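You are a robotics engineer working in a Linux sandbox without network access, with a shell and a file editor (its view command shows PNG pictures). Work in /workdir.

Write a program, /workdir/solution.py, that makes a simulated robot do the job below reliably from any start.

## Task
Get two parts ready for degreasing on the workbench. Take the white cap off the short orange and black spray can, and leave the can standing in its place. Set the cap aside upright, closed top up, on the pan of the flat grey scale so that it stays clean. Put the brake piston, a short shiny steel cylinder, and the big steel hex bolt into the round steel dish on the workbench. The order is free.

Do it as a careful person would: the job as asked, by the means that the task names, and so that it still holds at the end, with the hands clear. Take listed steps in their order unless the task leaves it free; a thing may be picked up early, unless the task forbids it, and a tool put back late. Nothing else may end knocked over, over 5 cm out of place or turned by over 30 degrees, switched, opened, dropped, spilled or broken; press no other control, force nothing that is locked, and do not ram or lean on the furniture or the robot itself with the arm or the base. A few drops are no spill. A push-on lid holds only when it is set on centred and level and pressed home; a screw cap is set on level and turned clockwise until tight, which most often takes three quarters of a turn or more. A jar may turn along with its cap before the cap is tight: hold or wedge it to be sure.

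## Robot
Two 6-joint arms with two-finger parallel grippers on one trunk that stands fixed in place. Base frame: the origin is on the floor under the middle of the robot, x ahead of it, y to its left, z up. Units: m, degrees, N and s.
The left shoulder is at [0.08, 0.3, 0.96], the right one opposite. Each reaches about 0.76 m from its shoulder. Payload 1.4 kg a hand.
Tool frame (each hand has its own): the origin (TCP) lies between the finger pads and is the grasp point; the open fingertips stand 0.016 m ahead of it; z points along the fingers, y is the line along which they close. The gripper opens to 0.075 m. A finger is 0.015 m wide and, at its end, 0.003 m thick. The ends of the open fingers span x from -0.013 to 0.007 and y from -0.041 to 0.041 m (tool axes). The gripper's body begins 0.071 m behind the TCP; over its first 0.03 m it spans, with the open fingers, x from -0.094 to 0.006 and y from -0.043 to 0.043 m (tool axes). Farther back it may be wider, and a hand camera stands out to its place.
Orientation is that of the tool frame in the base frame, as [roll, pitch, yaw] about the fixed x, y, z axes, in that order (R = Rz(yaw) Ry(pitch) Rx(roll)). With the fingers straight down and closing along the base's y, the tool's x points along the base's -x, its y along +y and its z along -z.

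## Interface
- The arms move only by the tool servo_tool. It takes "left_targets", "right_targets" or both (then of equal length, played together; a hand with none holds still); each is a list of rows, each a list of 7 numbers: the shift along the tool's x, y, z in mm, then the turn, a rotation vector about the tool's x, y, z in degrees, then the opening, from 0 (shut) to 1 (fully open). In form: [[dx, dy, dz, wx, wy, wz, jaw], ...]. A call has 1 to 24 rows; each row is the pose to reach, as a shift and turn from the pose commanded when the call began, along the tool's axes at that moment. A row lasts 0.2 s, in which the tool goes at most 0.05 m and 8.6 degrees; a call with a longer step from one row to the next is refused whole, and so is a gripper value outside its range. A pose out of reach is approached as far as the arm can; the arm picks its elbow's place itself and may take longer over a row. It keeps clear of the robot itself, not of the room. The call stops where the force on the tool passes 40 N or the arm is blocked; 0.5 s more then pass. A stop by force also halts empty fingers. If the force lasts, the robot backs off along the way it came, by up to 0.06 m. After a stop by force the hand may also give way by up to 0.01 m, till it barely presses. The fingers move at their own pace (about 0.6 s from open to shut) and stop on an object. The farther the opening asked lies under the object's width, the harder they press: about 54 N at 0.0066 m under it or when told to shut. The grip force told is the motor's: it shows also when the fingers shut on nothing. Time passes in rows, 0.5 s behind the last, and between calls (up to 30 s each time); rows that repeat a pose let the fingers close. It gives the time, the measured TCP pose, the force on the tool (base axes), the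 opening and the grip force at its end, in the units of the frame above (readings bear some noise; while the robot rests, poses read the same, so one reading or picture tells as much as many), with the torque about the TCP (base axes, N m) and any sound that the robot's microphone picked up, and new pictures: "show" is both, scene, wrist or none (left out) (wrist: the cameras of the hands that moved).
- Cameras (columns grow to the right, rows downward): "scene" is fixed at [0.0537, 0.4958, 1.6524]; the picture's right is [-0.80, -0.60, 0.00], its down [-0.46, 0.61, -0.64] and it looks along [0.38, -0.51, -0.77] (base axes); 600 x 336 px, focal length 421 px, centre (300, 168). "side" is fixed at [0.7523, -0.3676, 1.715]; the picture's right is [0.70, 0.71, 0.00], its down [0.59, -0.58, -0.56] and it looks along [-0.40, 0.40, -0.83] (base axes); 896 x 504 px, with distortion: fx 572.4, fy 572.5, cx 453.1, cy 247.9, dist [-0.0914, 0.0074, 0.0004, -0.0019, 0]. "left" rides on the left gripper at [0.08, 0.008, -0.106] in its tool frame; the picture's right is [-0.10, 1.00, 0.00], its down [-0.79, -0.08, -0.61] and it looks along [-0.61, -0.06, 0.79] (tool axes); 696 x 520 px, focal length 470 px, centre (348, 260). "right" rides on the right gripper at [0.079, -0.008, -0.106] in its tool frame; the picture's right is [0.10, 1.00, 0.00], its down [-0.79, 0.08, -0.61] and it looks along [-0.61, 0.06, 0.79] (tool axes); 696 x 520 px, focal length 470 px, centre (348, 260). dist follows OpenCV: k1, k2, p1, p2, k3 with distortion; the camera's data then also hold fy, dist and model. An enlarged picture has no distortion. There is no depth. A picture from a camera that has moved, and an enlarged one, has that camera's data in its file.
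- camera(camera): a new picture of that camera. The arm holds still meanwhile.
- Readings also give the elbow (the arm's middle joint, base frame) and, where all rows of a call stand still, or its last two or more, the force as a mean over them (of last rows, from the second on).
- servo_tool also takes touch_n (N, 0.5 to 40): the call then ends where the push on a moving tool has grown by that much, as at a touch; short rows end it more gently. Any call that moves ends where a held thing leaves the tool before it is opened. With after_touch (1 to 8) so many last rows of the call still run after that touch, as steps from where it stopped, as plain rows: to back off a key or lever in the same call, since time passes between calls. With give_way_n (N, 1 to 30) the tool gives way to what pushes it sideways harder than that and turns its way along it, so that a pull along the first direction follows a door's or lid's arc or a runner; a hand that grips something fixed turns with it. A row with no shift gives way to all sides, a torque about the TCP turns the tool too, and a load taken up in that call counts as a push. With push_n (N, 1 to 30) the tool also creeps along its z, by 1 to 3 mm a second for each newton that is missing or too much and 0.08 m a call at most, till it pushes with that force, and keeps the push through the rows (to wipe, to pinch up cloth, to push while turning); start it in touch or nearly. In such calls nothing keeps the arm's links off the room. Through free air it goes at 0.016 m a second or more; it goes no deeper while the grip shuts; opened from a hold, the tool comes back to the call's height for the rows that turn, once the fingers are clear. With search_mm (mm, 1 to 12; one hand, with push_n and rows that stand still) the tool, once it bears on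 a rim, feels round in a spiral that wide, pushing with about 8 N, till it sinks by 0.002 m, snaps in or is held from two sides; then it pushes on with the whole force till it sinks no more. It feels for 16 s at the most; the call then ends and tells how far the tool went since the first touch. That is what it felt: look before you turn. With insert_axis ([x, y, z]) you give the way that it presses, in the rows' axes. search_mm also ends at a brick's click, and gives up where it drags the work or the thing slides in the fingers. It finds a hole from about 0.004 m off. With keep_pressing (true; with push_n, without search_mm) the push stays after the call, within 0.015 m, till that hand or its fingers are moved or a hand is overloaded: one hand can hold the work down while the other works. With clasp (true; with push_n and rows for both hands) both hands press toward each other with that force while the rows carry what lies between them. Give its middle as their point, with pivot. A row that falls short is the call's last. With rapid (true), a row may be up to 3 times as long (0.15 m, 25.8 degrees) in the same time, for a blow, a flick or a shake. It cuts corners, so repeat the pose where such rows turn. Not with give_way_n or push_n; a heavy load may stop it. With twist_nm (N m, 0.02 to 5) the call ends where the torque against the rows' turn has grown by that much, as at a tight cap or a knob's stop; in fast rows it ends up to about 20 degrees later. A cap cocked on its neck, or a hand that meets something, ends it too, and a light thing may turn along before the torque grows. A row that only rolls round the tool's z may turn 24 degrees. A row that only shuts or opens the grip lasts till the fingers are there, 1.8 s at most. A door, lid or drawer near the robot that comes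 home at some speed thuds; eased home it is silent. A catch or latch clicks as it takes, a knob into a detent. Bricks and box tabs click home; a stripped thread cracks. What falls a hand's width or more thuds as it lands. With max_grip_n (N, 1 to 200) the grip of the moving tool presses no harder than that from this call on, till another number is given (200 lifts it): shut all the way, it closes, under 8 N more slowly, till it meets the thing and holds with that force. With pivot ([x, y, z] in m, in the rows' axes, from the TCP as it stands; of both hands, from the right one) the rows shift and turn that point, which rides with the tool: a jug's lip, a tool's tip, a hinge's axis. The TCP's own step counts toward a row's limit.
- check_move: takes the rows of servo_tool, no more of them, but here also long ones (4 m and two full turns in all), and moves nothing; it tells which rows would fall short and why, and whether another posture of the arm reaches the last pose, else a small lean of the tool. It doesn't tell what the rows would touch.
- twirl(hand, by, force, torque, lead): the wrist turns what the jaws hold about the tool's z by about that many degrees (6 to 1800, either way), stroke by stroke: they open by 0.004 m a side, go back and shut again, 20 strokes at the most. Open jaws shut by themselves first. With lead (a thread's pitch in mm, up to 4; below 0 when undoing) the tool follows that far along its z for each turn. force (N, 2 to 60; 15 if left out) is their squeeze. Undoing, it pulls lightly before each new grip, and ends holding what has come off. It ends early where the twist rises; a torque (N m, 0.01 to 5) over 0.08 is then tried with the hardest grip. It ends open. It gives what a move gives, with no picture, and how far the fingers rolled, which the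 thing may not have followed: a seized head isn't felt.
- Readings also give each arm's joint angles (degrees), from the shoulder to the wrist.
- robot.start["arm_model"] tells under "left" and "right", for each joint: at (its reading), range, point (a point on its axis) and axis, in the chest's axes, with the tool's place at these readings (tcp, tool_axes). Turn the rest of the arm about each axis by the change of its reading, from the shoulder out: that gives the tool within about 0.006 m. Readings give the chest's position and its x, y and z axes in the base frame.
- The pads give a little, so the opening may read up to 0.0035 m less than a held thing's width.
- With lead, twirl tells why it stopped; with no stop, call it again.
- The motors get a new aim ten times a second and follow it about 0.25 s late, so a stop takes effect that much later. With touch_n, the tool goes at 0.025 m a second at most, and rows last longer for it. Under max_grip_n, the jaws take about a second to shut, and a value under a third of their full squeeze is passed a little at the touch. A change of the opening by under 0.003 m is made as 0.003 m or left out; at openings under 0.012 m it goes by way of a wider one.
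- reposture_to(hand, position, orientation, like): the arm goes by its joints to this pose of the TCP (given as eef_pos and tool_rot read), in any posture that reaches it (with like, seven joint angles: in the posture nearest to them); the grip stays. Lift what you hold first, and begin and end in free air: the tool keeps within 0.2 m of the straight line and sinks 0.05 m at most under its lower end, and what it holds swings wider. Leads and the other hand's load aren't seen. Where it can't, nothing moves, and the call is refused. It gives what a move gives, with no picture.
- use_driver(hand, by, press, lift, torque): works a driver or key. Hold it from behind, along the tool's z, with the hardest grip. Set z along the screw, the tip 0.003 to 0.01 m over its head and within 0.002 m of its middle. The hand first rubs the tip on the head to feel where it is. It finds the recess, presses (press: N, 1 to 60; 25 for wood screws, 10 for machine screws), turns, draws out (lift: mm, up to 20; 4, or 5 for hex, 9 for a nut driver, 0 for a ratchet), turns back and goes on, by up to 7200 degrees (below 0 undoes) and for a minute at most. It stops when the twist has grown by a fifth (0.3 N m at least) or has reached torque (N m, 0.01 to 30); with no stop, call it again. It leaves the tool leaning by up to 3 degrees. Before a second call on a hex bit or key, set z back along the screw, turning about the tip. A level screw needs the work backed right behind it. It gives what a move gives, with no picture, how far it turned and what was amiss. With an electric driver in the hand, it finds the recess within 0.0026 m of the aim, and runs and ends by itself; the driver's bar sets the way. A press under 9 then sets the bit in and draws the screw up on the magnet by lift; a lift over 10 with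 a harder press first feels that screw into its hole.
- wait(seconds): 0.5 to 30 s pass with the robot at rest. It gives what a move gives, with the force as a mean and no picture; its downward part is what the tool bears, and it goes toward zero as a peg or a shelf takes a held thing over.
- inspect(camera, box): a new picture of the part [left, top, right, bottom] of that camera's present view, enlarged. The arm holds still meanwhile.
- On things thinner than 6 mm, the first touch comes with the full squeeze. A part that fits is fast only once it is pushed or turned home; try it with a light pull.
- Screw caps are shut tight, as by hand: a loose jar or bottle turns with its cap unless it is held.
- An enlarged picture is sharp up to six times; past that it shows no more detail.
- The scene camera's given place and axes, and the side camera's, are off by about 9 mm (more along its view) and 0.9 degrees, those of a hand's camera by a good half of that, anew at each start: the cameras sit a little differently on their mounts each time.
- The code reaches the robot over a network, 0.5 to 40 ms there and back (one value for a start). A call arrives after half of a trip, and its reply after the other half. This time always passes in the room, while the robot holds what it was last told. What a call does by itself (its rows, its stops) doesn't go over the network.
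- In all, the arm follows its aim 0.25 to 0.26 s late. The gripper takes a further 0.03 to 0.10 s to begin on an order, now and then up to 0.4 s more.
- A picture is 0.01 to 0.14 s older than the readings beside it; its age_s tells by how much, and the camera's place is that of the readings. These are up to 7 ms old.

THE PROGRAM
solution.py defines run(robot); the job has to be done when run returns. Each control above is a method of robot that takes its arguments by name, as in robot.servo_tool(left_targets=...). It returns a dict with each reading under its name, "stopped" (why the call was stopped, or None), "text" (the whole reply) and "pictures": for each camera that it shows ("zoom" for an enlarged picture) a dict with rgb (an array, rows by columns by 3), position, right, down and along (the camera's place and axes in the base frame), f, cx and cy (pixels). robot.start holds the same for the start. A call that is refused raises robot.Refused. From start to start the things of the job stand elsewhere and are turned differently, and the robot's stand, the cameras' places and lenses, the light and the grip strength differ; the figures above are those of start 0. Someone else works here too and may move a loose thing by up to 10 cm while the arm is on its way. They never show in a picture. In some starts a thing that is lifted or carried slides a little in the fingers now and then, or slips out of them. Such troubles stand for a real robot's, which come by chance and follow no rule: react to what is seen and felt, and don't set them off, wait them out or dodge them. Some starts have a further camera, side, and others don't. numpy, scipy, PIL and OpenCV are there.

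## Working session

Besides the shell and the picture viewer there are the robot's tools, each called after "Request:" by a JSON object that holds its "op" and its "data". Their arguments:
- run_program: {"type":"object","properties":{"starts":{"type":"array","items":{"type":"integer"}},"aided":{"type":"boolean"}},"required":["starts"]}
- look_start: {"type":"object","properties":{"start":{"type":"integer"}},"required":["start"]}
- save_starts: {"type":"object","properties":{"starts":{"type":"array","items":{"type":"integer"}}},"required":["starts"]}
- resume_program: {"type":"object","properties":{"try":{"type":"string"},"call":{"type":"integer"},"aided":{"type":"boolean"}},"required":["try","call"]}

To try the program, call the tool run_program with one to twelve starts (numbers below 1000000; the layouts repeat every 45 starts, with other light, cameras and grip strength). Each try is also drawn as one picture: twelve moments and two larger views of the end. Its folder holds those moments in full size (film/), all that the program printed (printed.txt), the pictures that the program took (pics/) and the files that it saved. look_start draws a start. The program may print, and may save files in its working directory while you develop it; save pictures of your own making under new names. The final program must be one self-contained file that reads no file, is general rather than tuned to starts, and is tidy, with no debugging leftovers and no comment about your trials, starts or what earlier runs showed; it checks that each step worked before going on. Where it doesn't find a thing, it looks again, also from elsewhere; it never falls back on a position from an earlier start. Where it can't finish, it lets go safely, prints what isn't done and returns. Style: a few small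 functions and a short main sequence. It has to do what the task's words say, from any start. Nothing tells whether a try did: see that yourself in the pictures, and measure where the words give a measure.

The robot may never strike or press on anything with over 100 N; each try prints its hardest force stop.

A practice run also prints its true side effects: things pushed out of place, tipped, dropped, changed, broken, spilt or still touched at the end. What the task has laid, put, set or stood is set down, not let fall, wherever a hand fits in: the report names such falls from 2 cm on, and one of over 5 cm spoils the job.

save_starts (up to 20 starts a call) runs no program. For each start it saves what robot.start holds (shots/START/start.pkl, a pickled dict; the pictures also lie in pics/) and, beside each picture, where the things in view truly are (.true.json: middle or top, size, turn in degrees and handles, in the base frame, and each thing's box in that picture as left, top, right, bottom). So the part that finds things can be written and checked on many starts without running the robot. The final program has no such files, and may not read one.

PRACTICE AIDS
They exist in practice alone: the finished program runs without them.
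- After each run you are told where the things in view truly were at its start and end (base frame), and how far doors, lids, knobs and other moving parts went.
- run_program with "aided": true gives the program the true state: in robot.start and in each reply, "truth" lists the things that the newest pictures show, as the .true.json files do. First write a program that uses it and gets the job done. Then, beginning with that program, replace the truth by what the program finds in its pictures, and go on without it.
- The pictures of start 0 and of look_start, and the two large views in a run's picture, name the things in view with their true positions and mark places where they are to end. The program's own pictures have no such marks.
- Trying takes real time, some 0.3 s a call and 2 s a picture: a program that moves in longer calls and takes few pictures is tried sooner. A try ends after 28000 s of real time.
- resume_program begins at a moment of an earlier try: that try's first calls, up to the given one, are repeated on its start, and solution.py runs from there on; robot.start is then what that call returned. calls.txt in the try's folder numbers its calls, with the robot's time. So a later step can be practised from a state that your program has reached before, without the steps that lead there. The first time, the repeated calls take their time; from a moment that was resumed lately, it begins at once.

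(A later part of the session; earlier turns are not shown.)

View /workdir/dev/a.png

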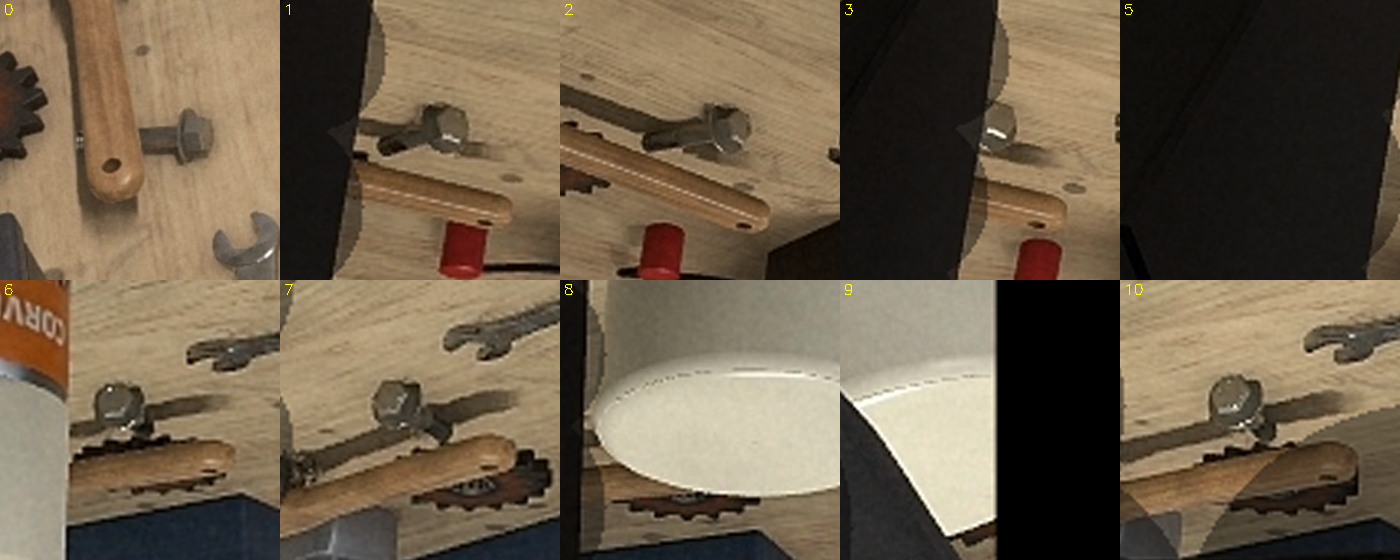

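```bash
cd /workdir/dev; python t_ov.py bolt 040_start71,1 040_start71,2 040_start71,3; grep -E "search \(bolt|refine \(bolt|>> peer|>> survey" ../runs/040_start71/notes.txt | head -70; cat t_m.py
```

```text
040_start71,1 0.11 [ 0.76 -0.13  0.85  2.92] parts [0.18 0.77 0.78 0.77 0.78 0.41 0.89] sight [1.1 1.1 1.  1.1 1.  1.  1.1]
   view 0 [0.3  0.84 0.93 0.69 0.83 0.51 0.95] w 0.43
   view 2 [0.15 0.74 0.65 0.79 0.88 0.36 0.91] w 0.16
   view 1 [0.29 0.54 0.71 0.78 0.68 0.41 0.77] w 0.12
   view 3 [0.06 0.73 0.   0.73 0.   0.86 0.92] w 0.09
040_start71,2 0.16 [ 0.77 -0.13  0.85  2.85] parts [0.25 0.79 0.75 0.7  0.73 0.47 0.9 ] sight [1.  1.  1.  1.  0.9 1.  0.9]
   view 0 [0.35 0.87 0.94 0.69 0.69 0.64 0.93] w 0.43
   view 5 [0.23 0.67 0.6  0.73 0.85 0.26 0.82] w 0.16
   view 2 [0.23 0.75 0.67 0.64 0.9  0.36 0.91] w 0.16
   view 3 [0.11 0.71 0.5  0.58 0.58 0.52 0.94] w 0.14
040_start71,3 0.15 [ 0.77 -0.13  0.85  2.84] parts [0.24 0.78 0.72 0.69 0.86 0.42 0.89] sight [1.1 1.1 1.1 1.1 1.1 1.1 1.1]
   view 0 [0.26 0.85 0.96 0.63 0.91 0.43 0.94] w 0.43
   view 5 [0.3  0.66 0.62 0.8  0.85 0.32 0.86] w 0.16
   view 2 [0.29 0.83 0.59 0.58 0.92 0.39 0.87] w 0.15
   view 3 [0.15 0.71 0.5  0.66 0.77 0.67 0.93] w 0.15
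>> survey 
search (bolt 11 (0.2071 [0.3851, -0.2564, 0.864, 5.5354])) [37 2.7s]
search (bolt 11 (0.4739 [0.6772, -0.1379, 0.85, 5.8476])) [37 6.2s]
refine (bolt (0.182 [0.689, -0.1353, 0.85, 5.9343]) moved [11.8, 2.5, 0.0, 86.6] sight 1.4376) [72 0.0s]
search (bolt 2 (0.2178 [0.726, -0.0279, 0.85, 4.3488])) [72 1.5s]
>> survey 
search (bolt 11 (0.215 [0.4637, -0.2954, 0.864, 5.2365])) [107 2.4s]
search (bolt 11 (0.1953 [0.6427, 0.1587, 0.85, 4.6777])) [107 26.2s]
>> peer  right [0.4637, -0.2954, 0.864, 5.2365] -35
>> peer  right [0.4637, -0.2954, 0.864, 5.2365] 35
refine (bolt (0.2868 [0.4625, -0.2911, 0.864, 5.4065]) moved [-1.2, 4.3, 0.0, 169.9] sight 1.0233) [111 0.1s]
search (bolt 11 (0.2002 [0.3823, -0.2654, 0.864, 5.5721])) [112 2.5s]
search (bolt 11 (0.1953 [0.6427, 0.1587, 0.85, 4.6777])) [112 24.4s]
>> peer  right [0.3823, -0.2654, 0.864, 5.5721] -35
>> peer  right [0.3823, -0.2654, 0.864, 5.5721] 35
refine (bolt (0.2238 [0.3833, -0.2618, 0.864, 5.7154]) moved [1.0, 3.5, 0.0, 143.3] sight 2.0) [116 0.1s]
search (bolt 11 (0.1765 [0.3924, -0.2574, 0.864, 5.5449])) [117 2.4s]
search (bolt 11 (0.1953 [0.6427, 0.1587, 0.85, 4.6777])) [117 24.2s]
>> peer  right [0.6427, 0.1587, 0.85, 4.6777] -35
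>> peer  right [0.6427, 0.1587, 0.85, 4.6777] 35
refine (bolt (0.0087 [0.642, 0.1599, 0.85, 4.621]) moved [-0.8, 1.2, 0.0, -56.7] sight 1.9667) [121 0.1s]
>> survey 
search (bolt 11 (0.2007 [0.4606, -0.2998, 0.864, 3.0022])) [158 3.3s]
search (bolt 11 (0.211 [0.4371, -0.3799, 0.85, 4.5443])) [158 31.6s]
>> peer  right [0.4371, -0.3799, 0.85, 4.5443] -35
>> peer  right [0.4371, -0.3799, 0.85, 4.5443] 35
refine (bolt (0.0629 [0.4345, -0.3751, 0.85, 4.4977]) moved [-2.6, 4.8, 0.0, -46.7] sight 2.0) [162 0.1s]
search (bolt 11 (0.2007 [0.4606, -0.2998, 0.864, 3.0022])) [163 5.2s]
search (bolt 11 (0.2143 [0.4423, 0.0093, 0.85, 3.3505])) [163 26.7s]
>> peer  right [0.4423, 0.0093, 0.85, 3.3505] -35
>> peer  right [0.4423, 0.0093, 0.85, 3.3505] 35
refine (bolt (0.1565 [0.436, 0.0107, 0.85, 3.2305]) moved [-6.4, 1.3, 0.0, -120.1] sight 2.0) [167 0.1s]
search (bolt 11 (0.2007 [0.4606, -0.2998, 0.864, 3.0022])) [168 3.4s]
search (bolt 11 (0.1991 [0.4515, -0.364, 0.85, 0.2561])) [168 27.2s]
>> peer  right [0.4606, -0.2998, 0.864, 3.0022] -35
>> peer  right [0.4606, -0.2998, 0.864, 3.0022] 35
refine (bolt (0.1764 [0.4649, -0.3015, 0.864, 2.8088]) moved [4.3, -1.7, 0.0, -193.4] sight 1.1333) [172 0.1s]
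>> survey 
search (bolt 11 (0.2203 [0.3846, -0.258, 0.864, 5.446])) [276 2.4s]
search (bolt 11 (0.1973 [0.6431, 0.1567, 0.85, 4.801])) [276 29.2s]
>> peer  right [0.3846, -0.258, 0.864, 5.446] -35
>> peer  right [0.3846, -0.258, 0.864, 5.446] 35
refine (bolt (0.222 [0.3894, -0.2575, 0.864, 5.3727]) moved [4.8, 0.5, 0.0, -73.4] sight 2.0) [280 0.1s]
search (bolt 11 (0.2123 [0.3977, -0.2713, 0.864, 2.1177])) [281 3.2s]
search (bolt 11 (0.1973 [0.6431, 0.1567, 0.85, 4.801])) [281 42.7s]
>> peer  right [0.3977, -0.2713, 0.864, 2.1177] -35
>> peer  right [0.3977, -0.2713, 0.864, 2.1177] 35
refine (bolt (0.1467 [0.3989, -0.2655, 0.864, 1.9811]) moved [1.1, 5.8, 0.0, -136.7] sight 2.0) [285 0.1s]
search (bolt 11 (0.2113 [0.46, -0.2922, 0.864, 2.8594])) [286 3.9s]
search (bolt 11 (0.1973 [0.6431, 0.1567, 0.85, 4.801])) [286 31.9s]
>> peer  right [0.46, -0.2922, 0.864, 2.8594] -35
>> peer  right [0.46, -0.2922, 0.864, 2.8594] 35
refine (bolt (0.1726 [0.459, -0.2886, 0.864, 2.6827]) moved [-1.1, 3.5, 0.0, -176.7] sight 2.0) [290 0.1s]
>> survey 
search (bolt 11 (0.2083 [0.4633, -0.299, 0.864, 3.1088])) [327 3.1s]
search (bolt 11 (0.1891 [0.4381, 0.0029, 0.85, 3.1577])) [327 26.5s]
>> peer  right [0.4633, -0.299, 0.864, 3.1088] -35
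>> peer  right [0.4633, -0.299, 0.864, 3.1088] 35
refine (bolt (0.1555 [0.4664, -0.2985, 0.864, 2.9822]) moved [3.0, 0.5, 0.0, -126.7] sight 1.1333) [331 0.1s]
search (bolt 11 (0.1941 [0.4111, -0.3263, 0.864, 1.1272])) [332 4.7s]
search (bolt 11 (0.1891 [0.4381, 0.0029, 0.85, 3.1577])) [332 33.0s]
>> peer  right [0.4111, -0.3263, 0.864, 1.1272] -35
>> peer  right [0.4111, -0.3263, 0.864, 1.1272] 35
refine (bolt (0.1736 [0.4111, -0.3239, 0.864, 0.9339]) moved [0.0, 2.4, 0.0, -193.4] sight 2.0) [336 0.1s]
search (bolt 11 (0.1838 [0.3916, -0.2565, 0.864, 5.1393])) [337 4.9s]
search (bolt 11 (0.1891 [0.4381, 0.0029, 0.85, 3.1577])) [337 30.8s]
>> peer  right [0.4381, 0.0029, 0.85, 3.1577] -35
>> peer  right [0.4381, 0.0029, 0.85, 3.1577] 35
refine (bolt (0.1789 [0.4333, 0.0058, 0.85, 3.3677]) moved [-4.9, 2.8, 0.0, 209.9] sight 2.0) [341 0.1s]
>> survey 
# margins: true score vs. best phantom, for every saved survey with a part on the bench
from t_dish import *
import resource
def cases():
    for f in sorted(glob.glob('../runs/*/views.pkl')):
        V=pickle.load(open(f,'rb')); seen=[]
        for i,(_,spots,T,rec) in enumerate(V):
            if not all(n in T for n in('piston','bolt','can','dish','scale')): continue
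            key=np.r_[T['piston'][0],T['bolt'][0]]
            if any(abs(key-k).max()<.01 for k in seen) or min(T[n][0][2]-z for n,z in(('piston',.865),('bolt',.858)))>.004: continue
            seen.append(key); yield f.split('/')[-2]+'.%d'%i,T,rec
def setup(tag,T,rec):
    vs=views(rec); shop=Workshop.__new__(Workshop); shop.spots={}; shop.shapes=dict(SHAPES); shop.placed={}; shop.left,shop.right=shop.arms=[type('A',(),{'base':np.array([.06,y,.96])}) for y in(.3,-.3)]; c=f'cache/sp_{tag}.pkl'
    if os.path.exists(c):
        shop.spots=pickle.load(open(c,'rb'))
        for v in vs: v.hide_drums(shop.drums(set(shop.spots)))
    else:
        for n in('can','tall can','scale','dish','cap'):
            shop.find(n,vs)
            for v in vs: v.hide_drums(shop.drums({n}))
        pickle.dump(shop.spots,open(c,'wb'))
    return vs,shop
def truespot(n,T,shop):
    off=shop.spots['dish'][:2]-T['dish'][0][:2]; return np.r_[T[n][0][:2]+off,BENCH,np.radians(T[n][2]) if n=='bolt' else 0]
def truescore(n,T,shop,vs):
    sp=truespot(n,T,shop); return max((SHAPES[n].refine(vs,sp+[0,0,0,a],reach=.008) for a in((0,np.pi) if n=='bolt' else(0,))),key=lambda m:m[0])
def candidates(sh,vs,places): return [sh.refine(vs,p) for v in vs for p in sh.proposals(v,places)]
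if __name__=='__main__':
  for tag,T,rec in list(cases())[int(sys.argv[1])::2]:
    vs,shop=setup(tag,T,rec); row=tag
    for n in('piston','bolt'):
        if T[n][0][2]>.869: continue
        sc,sp=truescore(n,T,shop,vs); C=candidates(SHAPES[n],vs,list(shop.haunts(n))[-1]); pickle.dump((sp,C),open(f'cache/cand_{tag}_{n}.pkl','wb'))
        near=[c[0] for c in C if apart(c[1],sp)<.006]; ph=max((c for c in C if apart(c[1],sp)>.025),key=lambda c:c[0])
        row+=f' | {n[0]} {sc:.2f} x{len(near)} ph {ph[0]:.2f} {ph[1][:2]}'
        if n=='piston':
            shop.spots[n]=sp
            for v in vs: v.hide_drums(shop.drums({n}))
    print(row,flush=True)
  print(resource.getrusage(0).ru_maxrss//1024,'MB')
```

View /workdir/dev/a.png

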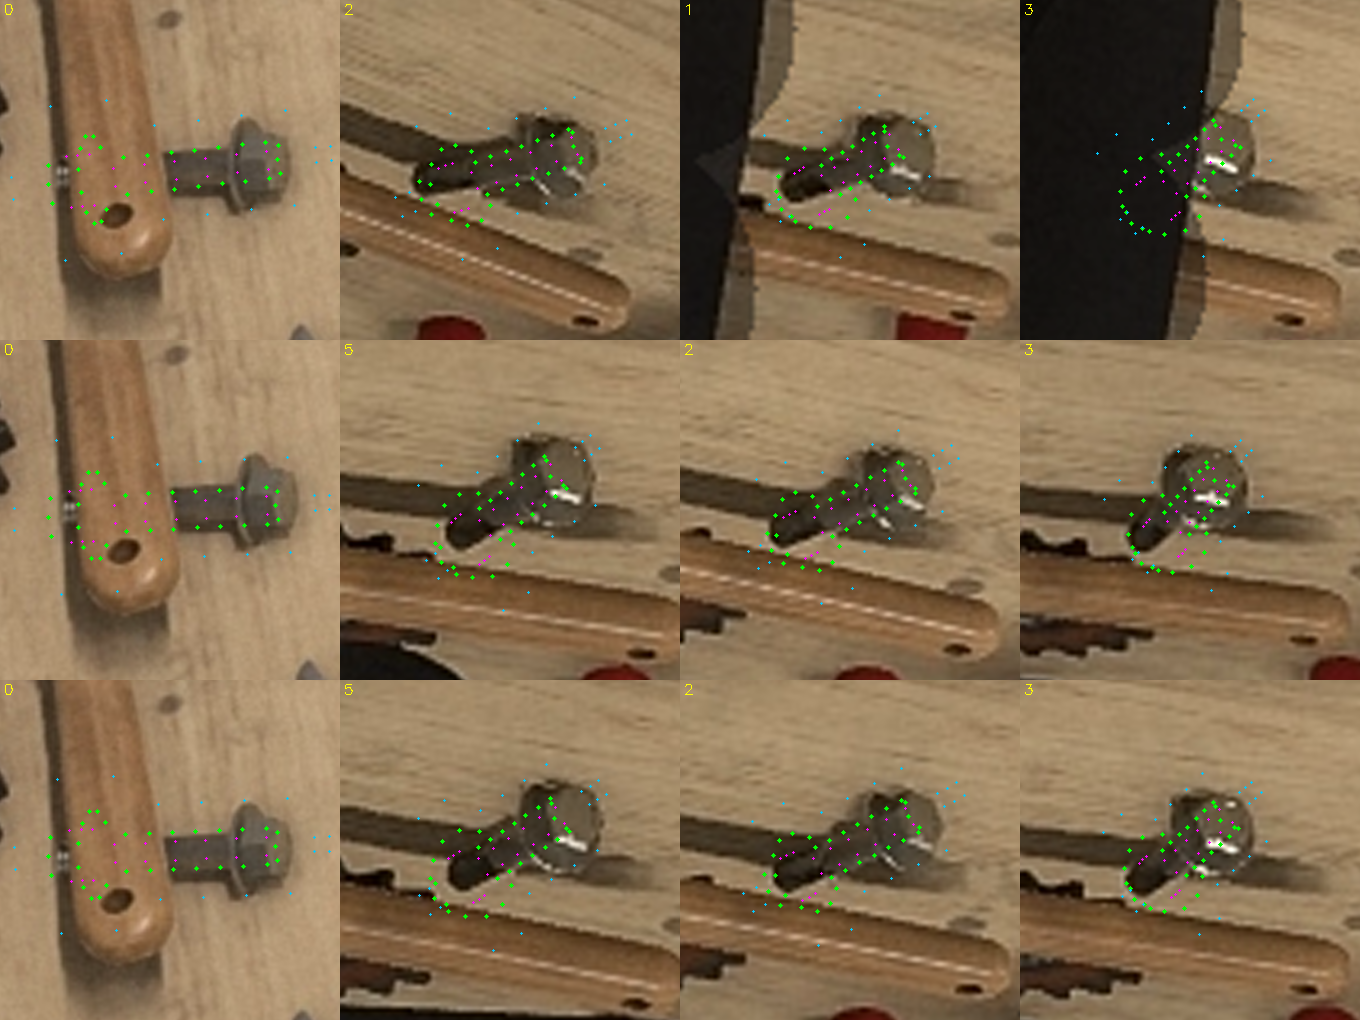

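```bash
cd /workdir/dev; sed 's/sc,sp=truescore(n,T,shop,vs);/sc,sp=sh.refine(vs,truespot(n,T,shop),reach=.008);print(truespot(n,T,shop));/' t_ov.py > t_ov1.py; python t_ov1.py bolt 040_start71,1 040_start71,2 040_start71,3
```

```text
[ 0.77 -0.13  0.85 -0.33]
040_start71,1 0.08 [ 0.77 -0.13  0.85 -0.34] parts [0.21 0.83 0.76 0.48 0.48 0.83 0.48] sight [1.1 1.1 1.1 1.  1.1 1.1 0.9]
   view 0 [0.17 0.84 0.85 0.47 0.44 0.93 0.84] w 0.43
   view 2 [0.33 0.81 0.7  0.71 0.35 0.92 0.19] w 0.16
   view 1 [0.42 0.75 0.89 0.52 0.45 0.63 0.46] w 0.12
   view 10 [0.12 0.9  0.86 0.44 0.5  0.63 0.05] w 0.10
[ 0.77 -0.13  0.85 -0.33]
040_start71,2 0.12 [ 0.77 -0.13  0.85 -0.41] parts [0.26 0.87 0.81 0.47 0.5  0.89 0.6 ] sight [1.  1.  0.9 1.  1.  0.9 1. ]
   view 0 [0.21 0.86 0.85 0.24 0.5  0.93 0.84] w 0.43
   view 5 [0.36 0.89 0.93 0.71 0.38 0.8  0.43] w 0.17
   view 2 [0.33 0.93 0.74 0.73 0.44 0.9  0.47] w 0.16
   view 3 [0.26 0.88 0.63 0.66 0.7  0.84 0.58] w 0.14
[ 0.77 -0.13  0.85 -0.33]
040_start71,3 0.14 [ 0.77 -0.13  0.85 -0.39] parts [0.29 0.86 0.76 0.48 0.51 0.84 0.58] sight [1.1 1.1 1.1 1.1 1.1 1.1 1.1]
   view 0 [0.21 0.85 0.8  0.24 0.51 0.93 0.85] w 0.43
   view 5 [0.41 0.83 0.9  0.54 0.32 0.71 0.25] w 0.16
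   view 2 [0.34 0.93 0.8  0.7  0.46 0.87 0.3 ] w 0.15
   view 3 [0.38 0.88 0.49 0.71 0.7  0.84 0.73] w 0.15
```

View /workdir/dev/a.png

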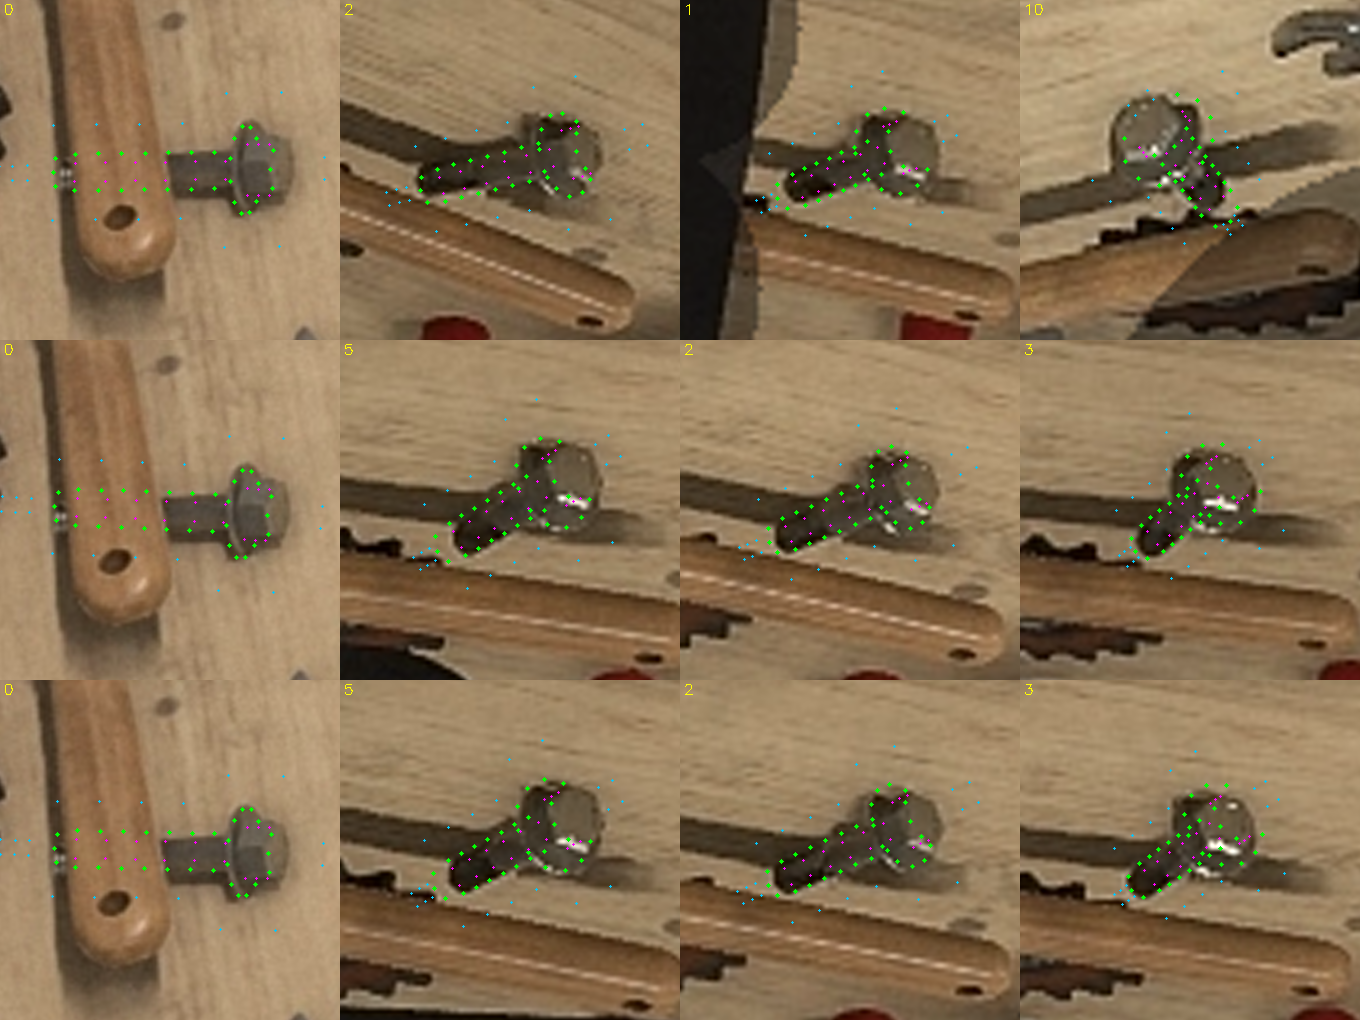

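Request:
{"op": "run_program", "data": {"starts": [90,91,92,93,94,95], "aided": true}}

```text
start 90: the program ran to its end; ended at 242 s after 193 calls; force stops 0; side effects: none; picture: runs/041_start90/film.png
truly, at the start (base frame, m): small capped brake cleaner can middle [0.576, 0.115, 0.931], turned -48.0 degrees; lid middle [0.576, 0.115, 1.003], turned -48.0 degrees; scale pan top [0.52, 0.3, 0.883], turned -90.0 degrees; brake piston middle [0.46, 0.07, 0.865], turned -116.0 degrees; steel parts dish middle [0.436, -0.203, 0.871], turned -1.0 degrees; M10 hex bolt middle [0.633, -0.09, 0.858], turned -172.0 degrees; scale tare key middle [0.42, 0.247, 0.879], slid to -0.0 (shut 0.0, open 0.002); parts scale middle [0.495, 0.3, 0.866], turned -90.0 degrees; sponge middle [0.68, -0.255, 0.866]; brake cleaner can middle [0.67, 0.315, 0.996], turned -90.0 degrees; copper paste tin middle [0.675, 0.21, 0.863], turned -90.0 degrees; left workbench drawer middle [0.675, 0.339, 0.724], slid to 0.0 (shut 0.0, open 0.685); brake disc middle [0.72, -0.42, 0.852], turned -90.0 degrees; middle workbench drawer middle [0.675, -0.1, 0.724], slid to 0.0 (shut 0.0, open 0.685)
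truly, at the end (base frame, m): small capped brake cleaner can middle [0.571, 0.113, 0.931], turned -48.0 degrees; lid middle [0.523, 0.297, 0.906], turned -24.0 degrees; scale pan top [0.52, 0.3, 0.883], turned -90.0 degrees; brake piston middle [0.406, -0.205, 0.879], turned -168.0 degrees; steel parts dish middle [0.436, -0.203, 0.871], turned -1.0 degrees; M10 hex bolt middle [0.458, -0.203, 0.872], turned -91.0 degrees; scale tare key middle [0.42, 0.247, 0.879], slid to -0.0 (shut 0.0, open 0.002); parts scale middle [0.495, 0.3, 0.866], turned -90.0 degrees; brake cleaner can middle [0.67, 0.315, 0.996], turned -90.0 degrees
truly, parts that move: scale tare key slides from 0 (shut) to 2 (open) mm: -0 at the start, -0 to -0 on the way, -0 at the end; left workbench drawer slides from 0 (shut) to 685 (open) mm: 0 at the start, 0 to 0 on the way, 0 at the end; middle workbench drawer slides from 0 (shut) to 685 (open) mm: 0 at the start, 0 to 0 on the way, 0 at the end; bench can spray button slides from 0 (shut) to 3 (open) mm: -0 at the start, -0 to -0 on the way, -0 at the end; right workbench drawer slides from 0 (shut) to 685 (open) mm: 0 at the start, 0 to 0 on the way, 0 at the end; bronze bush slides from 0 (shut) to 26 (open) mm: 0 at the start, 0 to 0 on the way, 0 at the end

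start 91: the program ran to its end; ended at 241 s after 187 calls; force stops 0; side effects: none; picture: runs/041_start91/film.png
truly, at the start (base frame, m): small capped brake cleaner can middle [0.601, -0.002, 0.931], turned -83.0 degrees; lid middle [0.601, -0.002, 1.003], turned -83.0 degrees; scale pan top [0.52, 0.2, 0.883], turned -90.0 degrees; brake piston middle [0.401, -0.083, 0.865], turned -83.0 degrees; steel parts dish middle [0.46, -0.225, 0.871], turned -90.0 degrees; M10 hex bolt middle [0.663, -0.135, 0.858], turned -124.0 degrees; scale tare key middle [0.42, 0.147, 0.879], slid to -0.0 (shut 0.0, open 0.002); parts scale middle [0.495, 0.2, 0.866], turned -90.0 degrees; sponge middle [0.68, -0.355, 0.866]; brake cleaner can middle [0.67, 0.215, 0.996], turned -90.0 degrees; left workbench drawer middle [0.675, 0.239, 0.724], slid to 0.0 (shut 0.0, open 0.685); middle workbench drawer middle [0.675, -0.2, 0.724], slid to 0.0 (shut 0.0, open 0.685); copper paste tin middle [0.675, 0.11, 0.863], turned -90.0 degrees
truly, at the end (base frame, m): small capped brake cleaner can middle [0.593, -0.002, 0.931], turned -83.0 degrees; lid middle [0.52, 0.196, 0.906], turned -92.0 degrees; scale pan top [0.52, 0.2, 0.883], turned -90.0 degrees; brake piston middle [0.435, -0.205, 0.879], turned -137.0 degrees; steel parts dish middle [0.46, -0.225, 0.871], turned -90.0 degrees; M10 hex bolt middle [0.468, -0.232, 0.872], turned -94.0 degrees; scale tare key middle [0.42, 0.147, 0.879], slid to -0.0 (shut 0.0, open 0.002); parts scale middle [0.495, 0.2, 0.866], turned -90.0 degrees
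truly, parts that move: scale tare key slides from 0 (shut) to 2 (open) mm: -0 at the start, -0 to -0 on the way, -0 at the end; left workbench drawer slides from 0 (shut) to 685 (open) mm: 0 at the start, 0 to 0 on the way, 0 at the end; middle workbench drawer slides from 0 (shut) to 685 (open) mm: 0 at the start, 0 to 0 on the way, 0 at the end; bench can spray button slides from 0 (shut) to 3 (open) mm: -0 at the start, -0 to -0 on the way, -0 at the end

start 92: the program ran to its end; ended at 235 s after 187 calls; force stops 0; side effects: none; picture: runs/041_start92/film.png
truly, at the start (base frame, m): small capped brake cleaner can middle [0.534, 0.021, 0.931], turned 42.0 degrees; lid middle [0.534, 0.021, 1.003], turned 42.0 degrees; scale pan top [0.52, 0.3, 0.883], turned -90.0 degrees; brake piston middle [0.423, 0.042, 0.865], turned 134.0 degrees; steel parts dish middle [0.508, -0.222, 0.871], turned -58.0 degrees; M10 hex bolt middle [0.662, -0.007, 0.858], turned -128.0 degrees; scale tare key middle [0.42, 0.247, 0.879], slid to -0.0 (shut 0.0, open 0.002); parts scale middle [0.495, 0.3, 0.866], turned -90.0 degrees; sponge middle [0.68, -0.255, 0.866]; brake disc middle [0.72, -0.42, 0.852], turned -90.0 degrees; middle workbench drawer middle [0.675, -0.1, 0.724], slid to 0.0 (shut 0.0, open 0.685); brake cleaner can middle [0.67, 0.315, 0.996], turned -90.0 degrees; copper paste tin middle [0.675, 0.21, 0.863], turned -90.0 degrees; wire brush middle [0.775, -0.16, 0.87], turned -90.0 degrees; left workbench drawer middle [0.675, 0.339, 0.724], slid to 0.0 (shut 0.0, open 0.685); measuring jug middle [0.68, -0.62, 0.922], turned -90.0 degrees
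truly, at the end (base frame, m): small capped brake cleaner can middle [0.53, 0.02, 0.931], turned 42.0 degrees; lid middle [0.519, 0.306, 0.906], turned 67.0 degrees; scale pan top [0.52, 0.3, 0.883], turned -90.0 degrees; brake piston middle [0.476, -0.228, 0.879], turned 146.0 degrees; steel parts dish middle [0.508, -0.222, 0.871], turned -58.0 degrees; M10 hex bolt middle [0.528, -0.223, 0.872], turned 120.0 degrees; scale tare key middle [0.42, 0.247, 0.879], slid to -0.0 (shut 0.0, open 0.002); parts scale middle [0.495, 0.3, 0.866], turned -90.0 degrees
truly, parts that move: scale tare key slides from 0 (shut) to 2 (open) mm: -0 at the start, -0 to -0 on the way, -0 at the end; middle workbench drawer slides from 0 (shut) to 685 (open) mm: 0 at the start, 0 to 0 on the way, 0 at the end; left workbench drawer slides from 0 (shut) to 685 (open) mm: 0 at the start, 0 to 0 on the way, 0 at the end; bench can spray button slides from 0 (shut) to 3 (open) mm: -0 at the start, -0 to -0 on the way, -0 at the end; right workbench drawer slides from 0 (shut) to 685 (open) mm: 0 at the start, 0 to 0 on the way, 0 at the end

start 93: the program ran to its end; ended at 234 s after 192 calls; force stops 0; side effects: none; picture: runs/041_start93/film.png
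truly, at the start (base frame, m): small capped brake cleaner can middle [0.6, -0.024, 0.931], turned 122.0 degrees; lid middle [0.6, -0.024, 1.003], turned 122.0 degrees; scale pan top [0.52, 0.25, 0.883], turned -90.0 degrees; brake piston middle [0.394, 0.023, 0.865], turned 83.0 degrees; steel parts dish middle [0.52, -0.265, 0.871], turned -1.0 degrees; M10 hex bolt middle [0.649, -0.207, 0.858], turned -84.0 degrees; scale tare key middle [0.42, 0.197, 0.879], slid to -0.0 (shut 0.0, open 0.002); parts scale middle [0.495, 0.25, 0.866], turned -90.0 degrees; sponge middle [0.68, -0.305, 0.866]; middle workbench drawer middle [0.675, -0.15, 0.724], slid to 0.0 (shut 0.0, open 0.685); brake disc middle [0.72, -0.47, 0.852], turned -90.0 degrees; wire brush middle [0.775, -0.21, 0.87], turned -90.0 degrees; brake cleaner can middle [0.67, 0.265, 0.996], turned -90.0 degrees; copper paste tin middle [0.675, 0.16, 0.863], turned -90.0 degrees; left workbench drawer middle [0.675, 0.289, 0.724], slid to 0.0 (shut 0.0, open 0.685)
truly, at the end (base frame, m): small capped brake cleaner can middle [0.594, -0.025, 0.931], turned 124.0 degrees; lid middle [0.517, 0.252, 0.906], turned 122.0 degrees; scale pan top [0.52, 0.25, 0.883], turned -90.0 degrees; brake piston middle [0.492, -0.275, 0.879], turned 38.0 degrees; steel parts dish middle [0.52, -0.265, 0.871], turned 0.0 degrees; M10 hex bolt middle [0.535, -0.257, 0.872], turned -60.0 degrees; scale tare key middle [0.42, 0.197, 0.879], slid to -0.0 (shut 0.0, open 0.002); parts scale middle [0.495, 0.25, 0.866], turned -90.0 degrees
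truly, parts that move: scale tare key slides from 0 (shut) to 2 (open) mm: -0 at the start, -0 to -0 on the way, -0 at the end; middle workbench drawer slides from 0 (shut) to 685 (open) mm: 0 at the start, 0 to 0 on the way, 0 at the end; left workbench drawer slides from 0 (shut) to 685 (open) mm: 0 at the start, 0 to 0 on the way, 0 at the end; bench can spray button slides from 0 (shut) to 3 (open) mm: -0 at the start, -0 to -0 on the way, -0 at the end; right workbench drawer slides from 0 (shut) to 685 (open) mm: 0 at the start, 0 to 0 on the way, 0 at the end; bath timer dial turns from 0 (shut) to 90 (open) degrees: 0 at the start, 0 to 0 on the way, 0 at the end

start 94: the program ran to its end; ended at 249 s after 193 calls; force stops 0; side effects: none; picture: runs/041_start94/film.png
truly, at the start (base frame, m): small capped brake cleaner can middle [0.487, 0.115, 0.931], turned 85.0 degrees; lid middle [0.487, 0.115, 1.003], turned 85.0 degrees; scale pan top [0.57, 0.25, 0.883], turned -90.0 degrees; brake piston middle [0.612, -0.005, 0.865], turned -132.0 degrees; steel parts dish middle [0.529, -0.265, 0.871], turned -52.0 degrees; M10 hex bolt middle [0.611, -0.087, 0.858], turned 50.0 degrees; scale tare key middle [0.47, 0.197, 0.879], slid to -0.0 (shut 0.0, open 0.002); parts scale middle [0.545, 0.25, 0.866], turned -90.0 degrees; sponge middle [0.73, -0.305, 0.866]; brake cleaner can middle [0.72, 0.265, 0.996], turned -90.0 degrees; copper paste tin middle [0.725, 0.16, 0.863], turned -90.0 degrees; left workbench drawer middle [0.725, 0.289, 0.724], slid to 0.0 (shut 0.0, open 0.685); middle workbench drawer middle [0.725, -0.15, 0.724], slid to 0.0 (shut 0.0, open 0.685); brake disc middle [0.77, -0.47, 0.852], turned -90.0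 degrees; bench can spray button middle [0.72, 0.265, 1.153], slid to -0.0 (shut 0.0, open 0.003); wire brush middle [0.825, -0.21, 0.87], turned -90.0 degrees
truly, at the end (base frame, m): small capped brake cleaner can middle [0.485, 0.111, 0.931], turned 87.0 degrees; lid middle [0.57, 0.249, 0.906], turned 123.0 degrees; scale pan top [0.57, 0.25, 0.883], turned -90.0 degrees; brake piston middle [0.543, -0.235, 0.879], turned -117.0 degrees; steel parts dish middle [0.529, -0.265, 0.871], turned -52.0 degrees; M10 hex bolt middle [0.511, -0.277, 0.872], turned -41.0 degrees; scale tare key middle [0.47, 0.197, 0.879], slid to -0.0 (shut 0.0, open 0.002); parts scale middle [0.545, 0.25, 0.866], turned -90.0 degrees
truly, parts that move: scale tare key slides from 0 (shut) to 2 (open) mm: -0 at the start, -0 to -0 on the way, -0 at the end; left workbench drawer slides from 0 (shut) to 685 (open) mm: 0 at the start, 0 to 0 on the way, 0 at the end; middle workbench drawer slides from 0 (shut) to 685 (open) mm: 0 at the start, 0 to 0 on the way, 0 at the end; bench can spray button slides from 0 (shut) to 3 (open) mm: -0 at the start, -0 to -0 on the way, -0 at the end; right workbench drawer slides from 0 (shut) to 685 (open) mm: 0 at the start, 0 to 0 on the way, 0 at the end; bronze bush slides from 0 (shut) to 26 (open) mm: 0 at the start, 0 to 0 on the way, 0 at the end

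start 95: the program ran to its end; ended at 244 s after 196 calls; force stops 0; side effects: none; picture: runs/041_start95/film.png
truly, at the start (base frame, m): small capped brake cleaner can middle [0.452, 0.1, 0.931], turned -118.0 degrees; lid middle [0.452, 0.1, 1.003], turned -118.0 degrees; scale pan top [0.47, 0.25, 0.883], turned -90.0 degrees; brake piston middle [0.569, -0.06, 0.865], turned -51.0 degrees; steel parts dish middle [0.41, -0.272, 0.871], turned -37.0 degrees; M10 hex bolt middle [0.446, -0.116, 0.858], turned -147.0 degrees; scale tare key middle [0.37, 0.197, 0.879], slid to -0.0 (shut 0.0, open 0.002); sponge middle [0.63, -0.305, 0.866]; parts scale middle [0.445, 0.25, 0.866], turned -90.0 degrees; wire brush middle [0.725, -0.21, 0.87], turned -90.0 degrees; brake disc middle [0.67, -0.47, 0.852], turned -90.0 degrees; float bowl middle [0.8, -0.278, 0.867], turned -80.0 degrees; front sprocket middle [0.8, -0.17, 0.854], turned -90.0 degrees; brake cleaner can middle [0.62, 0.265, 0.996], turned -90.0 degrees; copper paste tin middle [0.625, 0.16, 0.863], turned -90.0 degrees; left workbench drawer middle [0.625, 0.289, 0.724], slid to 0.0 (shut 0.0, open 0.685)
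truly, at the end (base frame, m): small capped brake cleaner can middle [0.452, 0.096, 0.931], turned -117.0 degrees; lid middle [0.468, 0.252, 0.906], turned -93.0 degrees; scale pan top [0.47, 0.25, 0.883], turned -90.0 degrees; brake piston middle [0.424, -0.245, 0.879], turned -5.0 degrees; steel parts dish middle [0.41, -0.272, 0.871], turned -37.0 degrees; M10 hex bolt middle [0.399, -0.295, 0.872], turned 109.0 degrees; scale tare key middle [0.37, 0.197, 0.879], slid to -0.0 (shut 0.0, open 0.002); parts scale middle [0.445, 0.25, 0.866], turned -90.0 degrees; brake cleaner can middle [0.62, 0.265, 0.996], turned -90.0 degrees; bench can spray button middle [0.62, 0.265, 1.153], slid to -0.0 (shut 0.0, open 0.003)
truly, parts that move: scale tare key slides from 0 (shut) to 2 (open) mm: -0 at the start, -0 to -0 on the way, -0 at the end; left workbench drawer slides from 0 (shut) to 685 (open) mm: 0 at the start, 0 to 0 on the way, 0 at the end; bench can spray button slides from 0 (shut) to 3 (open) mm: -0 at the start, -0 to -0 on the way, -0 at the end; middle workbench drawer slides from 0 (shut) to 685 (open) mm: 0 at the start, 0 to 0 on the way, 0 at the end; right workbench drawer slides from 0 (shut) to 685 (open) mm: 0 at the start, 0 to 0 on the way, 0 at the end; bronze bush slides from 0 (shut) to 26 (open) mm: 0 at the start, 0 to 0 on the way, 0 at the end
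```

```bash
cd /workdir/dev; python sm.py 041; python t_lift.py 041; cat sm.py t_lift.py
```

```text
041_start90 || S ca.68 ta.55 sc.81 di.79 caC.69 piD.32 pi.77 boD.20 bo.50 | PISTON pick0.8 l.71 deli1.0 l.88 | BOLT pick0.8 l.51 deli0.9 l.20 | CAP pull0.7 deli1.0 l.39 || S ca.70 ta.62 sc.68 di.79 caC.29 caP.73 piD.79 boD.45 #193
041_start91 || S ca.62 ta.64 sc.79 di.85 caC.68 piD.27 pi.76 boD.21 bo.55 | PISTON pick1.0 l.65 deli1.1 l.92 | BOLT pick0.8 l.56 deli1.0 l.10 LOOK:boD.42 | CAP pull0.5 deli1.0 l.70 || S ca.59 ta.55 sc.66 di.85 caC.25 caP.78 piD.75 boD.44 #187
041_start92 || S ca.61 ta.52 sc.83 di.83 caC.66 piD.28 pi.82 boD.17 bo.49 | PISTON pick0.9 l.67 deli1.0 l.98 | BOLT pick0.4 l.46 deli1.0 l.16 LOOK:boD.49 | CAP pull0.5 deli1.0 l.54 || S ca.65 ta.51 sc.72 di.84 caC.18 caP.79 piD.83 boD.42 #187
041_start93 || S ca.64 ta.61 sc.82 di.84 caC.69 piD.36 pi.78 boD.21 bo.47 | PISTON pick0.9 l.79 deli1.1 l.92 | BOLT pick0.3 l.36 deli1.1 l.12 LOOK:boD.45 | CAP pull0.5 deli1.0 l.65 || S ca.60 ta.59 sc.73 di.85 caC.18 caP.79 piD.86 boD.36 #192
041_start94 || S ca.69 ta.64 sc.75 di.74 caC.65 piD.26 pi.69 ToD.22 To.41 boD.16 bo.47 | PISTON pick0.8 l.65 deli1.0 l.60 | BOLT pick0.6 l.47 deli0.9 l.16 LOOK:boD.47 | CAP pull1.0 deli1.0 l.54 || S ca.72 ta.57 sc.69 di.77 caC.20 caP.76 piD.85 boD.31 bo.27 #193
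041_start95 || S ca.73 ta.74 sc.69 di.78 caC.58 caP.15 ca.35 piD.28 pi.71 boD.18 bo.56 | PISTON pick0.8 l.74 deli1.0 l.85 | BOLT pick0.9 l.51 deli0.9 l.03 LOOK:boD.59 | CAP pull1.0 deli1.0 l.59 || S ca.70 ta.62 sc.62 di.80 caC.23 caP.75 piD.84 boD.49 #196
041_start90 pulls [3] lift 2 tilt 5 yaw 0 | 041_start91 pulls [2] lift 2 tilt 5 yaw 0 | 041_start92 pulls [4] lift 2 tilt 4 yaw 0 | 041_start93 pulls [3] lift 2 tilt 4 yaw 2 | 041_start94 pulls [2] lift 2 tilt 3 yaw 2 | 041_start95 pulls [3] lift 1 tilt 3 yaw 1 | import sys,glob,re,numpy as np
for d in sorted(glob.glob('/workdir/runs/'+sys.argv[1]+'*')):
    try: L=open(d+'/notes.txt').read().split('\n')
    except Exception: print(d,'no notes'); continue
    out=[]
    for i,l in enumerate(L):
        if l.startswith('>> survey'): out.append('|| S')
        m=re.match(r'search \((.*?) (\d+) \(([-\d.]+) \[([^\]]*)\]',l)
        if m:
            z=float(m[4].split(',')[2]); out.append(('' if int(m[2])>3 else 'LOOK:')+m[1][:2]+{.85:'',.864:'D',.883:'P',.98:'C'}.get(round(z,3),'?')+('%.2f'%float(m[3]))[1:])
        m=re.match(r'plan \((\w+) \[(.*?)\] \[(.*?)\]',l)
        if m: out.append('%s%.1f'%(m[1].replace('plan_','')[:4],min(eval(m[3]))))
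        m=re.match(r'refine \((piston|Topp|bolt|cap) \(([-\d.]+) \[([^\]]*)\]',l)
        if m: out.append('l%s'%('%.2f'%float(m[2]))[1:])
        if l.startswith('>> fetch'): out.append('| '+l.split()[-1].upper())
        if l.startswith('!!'): out.append('L%d %s'%(i+1,l[11:90]))
        if l.startswith(('>> drag','>> put_away','>> peer')): out.append(l[3:].split()[0].upper())
        if 'stopped in' in l or 'Traceback' in l: out.append('L%d STOP'%(i+1))
        if l.startswith('cpu'): out.append('#'+l.split()[-1])
    print(d.split('/')[-1],' '.join(out))
import glob,re,sys
for f in sorted(sum([glob.glob(f'../runs/{p}*/notes.txt') for p in sys.argv[1:]],[])):
    L=open(f).read().split('\n'); C=[(eval(re.search(r'\[.*?\]',l)[0]),float(l.split('yaw')[1].split()[0]),int(l.split()[-1])) for l in L if 'TRUE can' in l]
    n=[]
    for i,l in enumerate(L):
        if l.startswith('>> work_off'): n.append(sum(' l 1' in x[:20] for x in L[i:i+60] if x.startswith('   #') and re.search(r' l 1\d r',x) and abs(eval(re.search(r'\[.*?\]',x)[0])[0])<40))
    if n: print(f.split('/')[2][:11],'pulls',n,'lift %.0f'%(1000*max(c[0][2]-.931 for c in C)),'tilt',max(c[2] for c in C),'yaw %.0f'%((C[-1][1]-C[0][1]+180)%360-180),end=' | ')
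```

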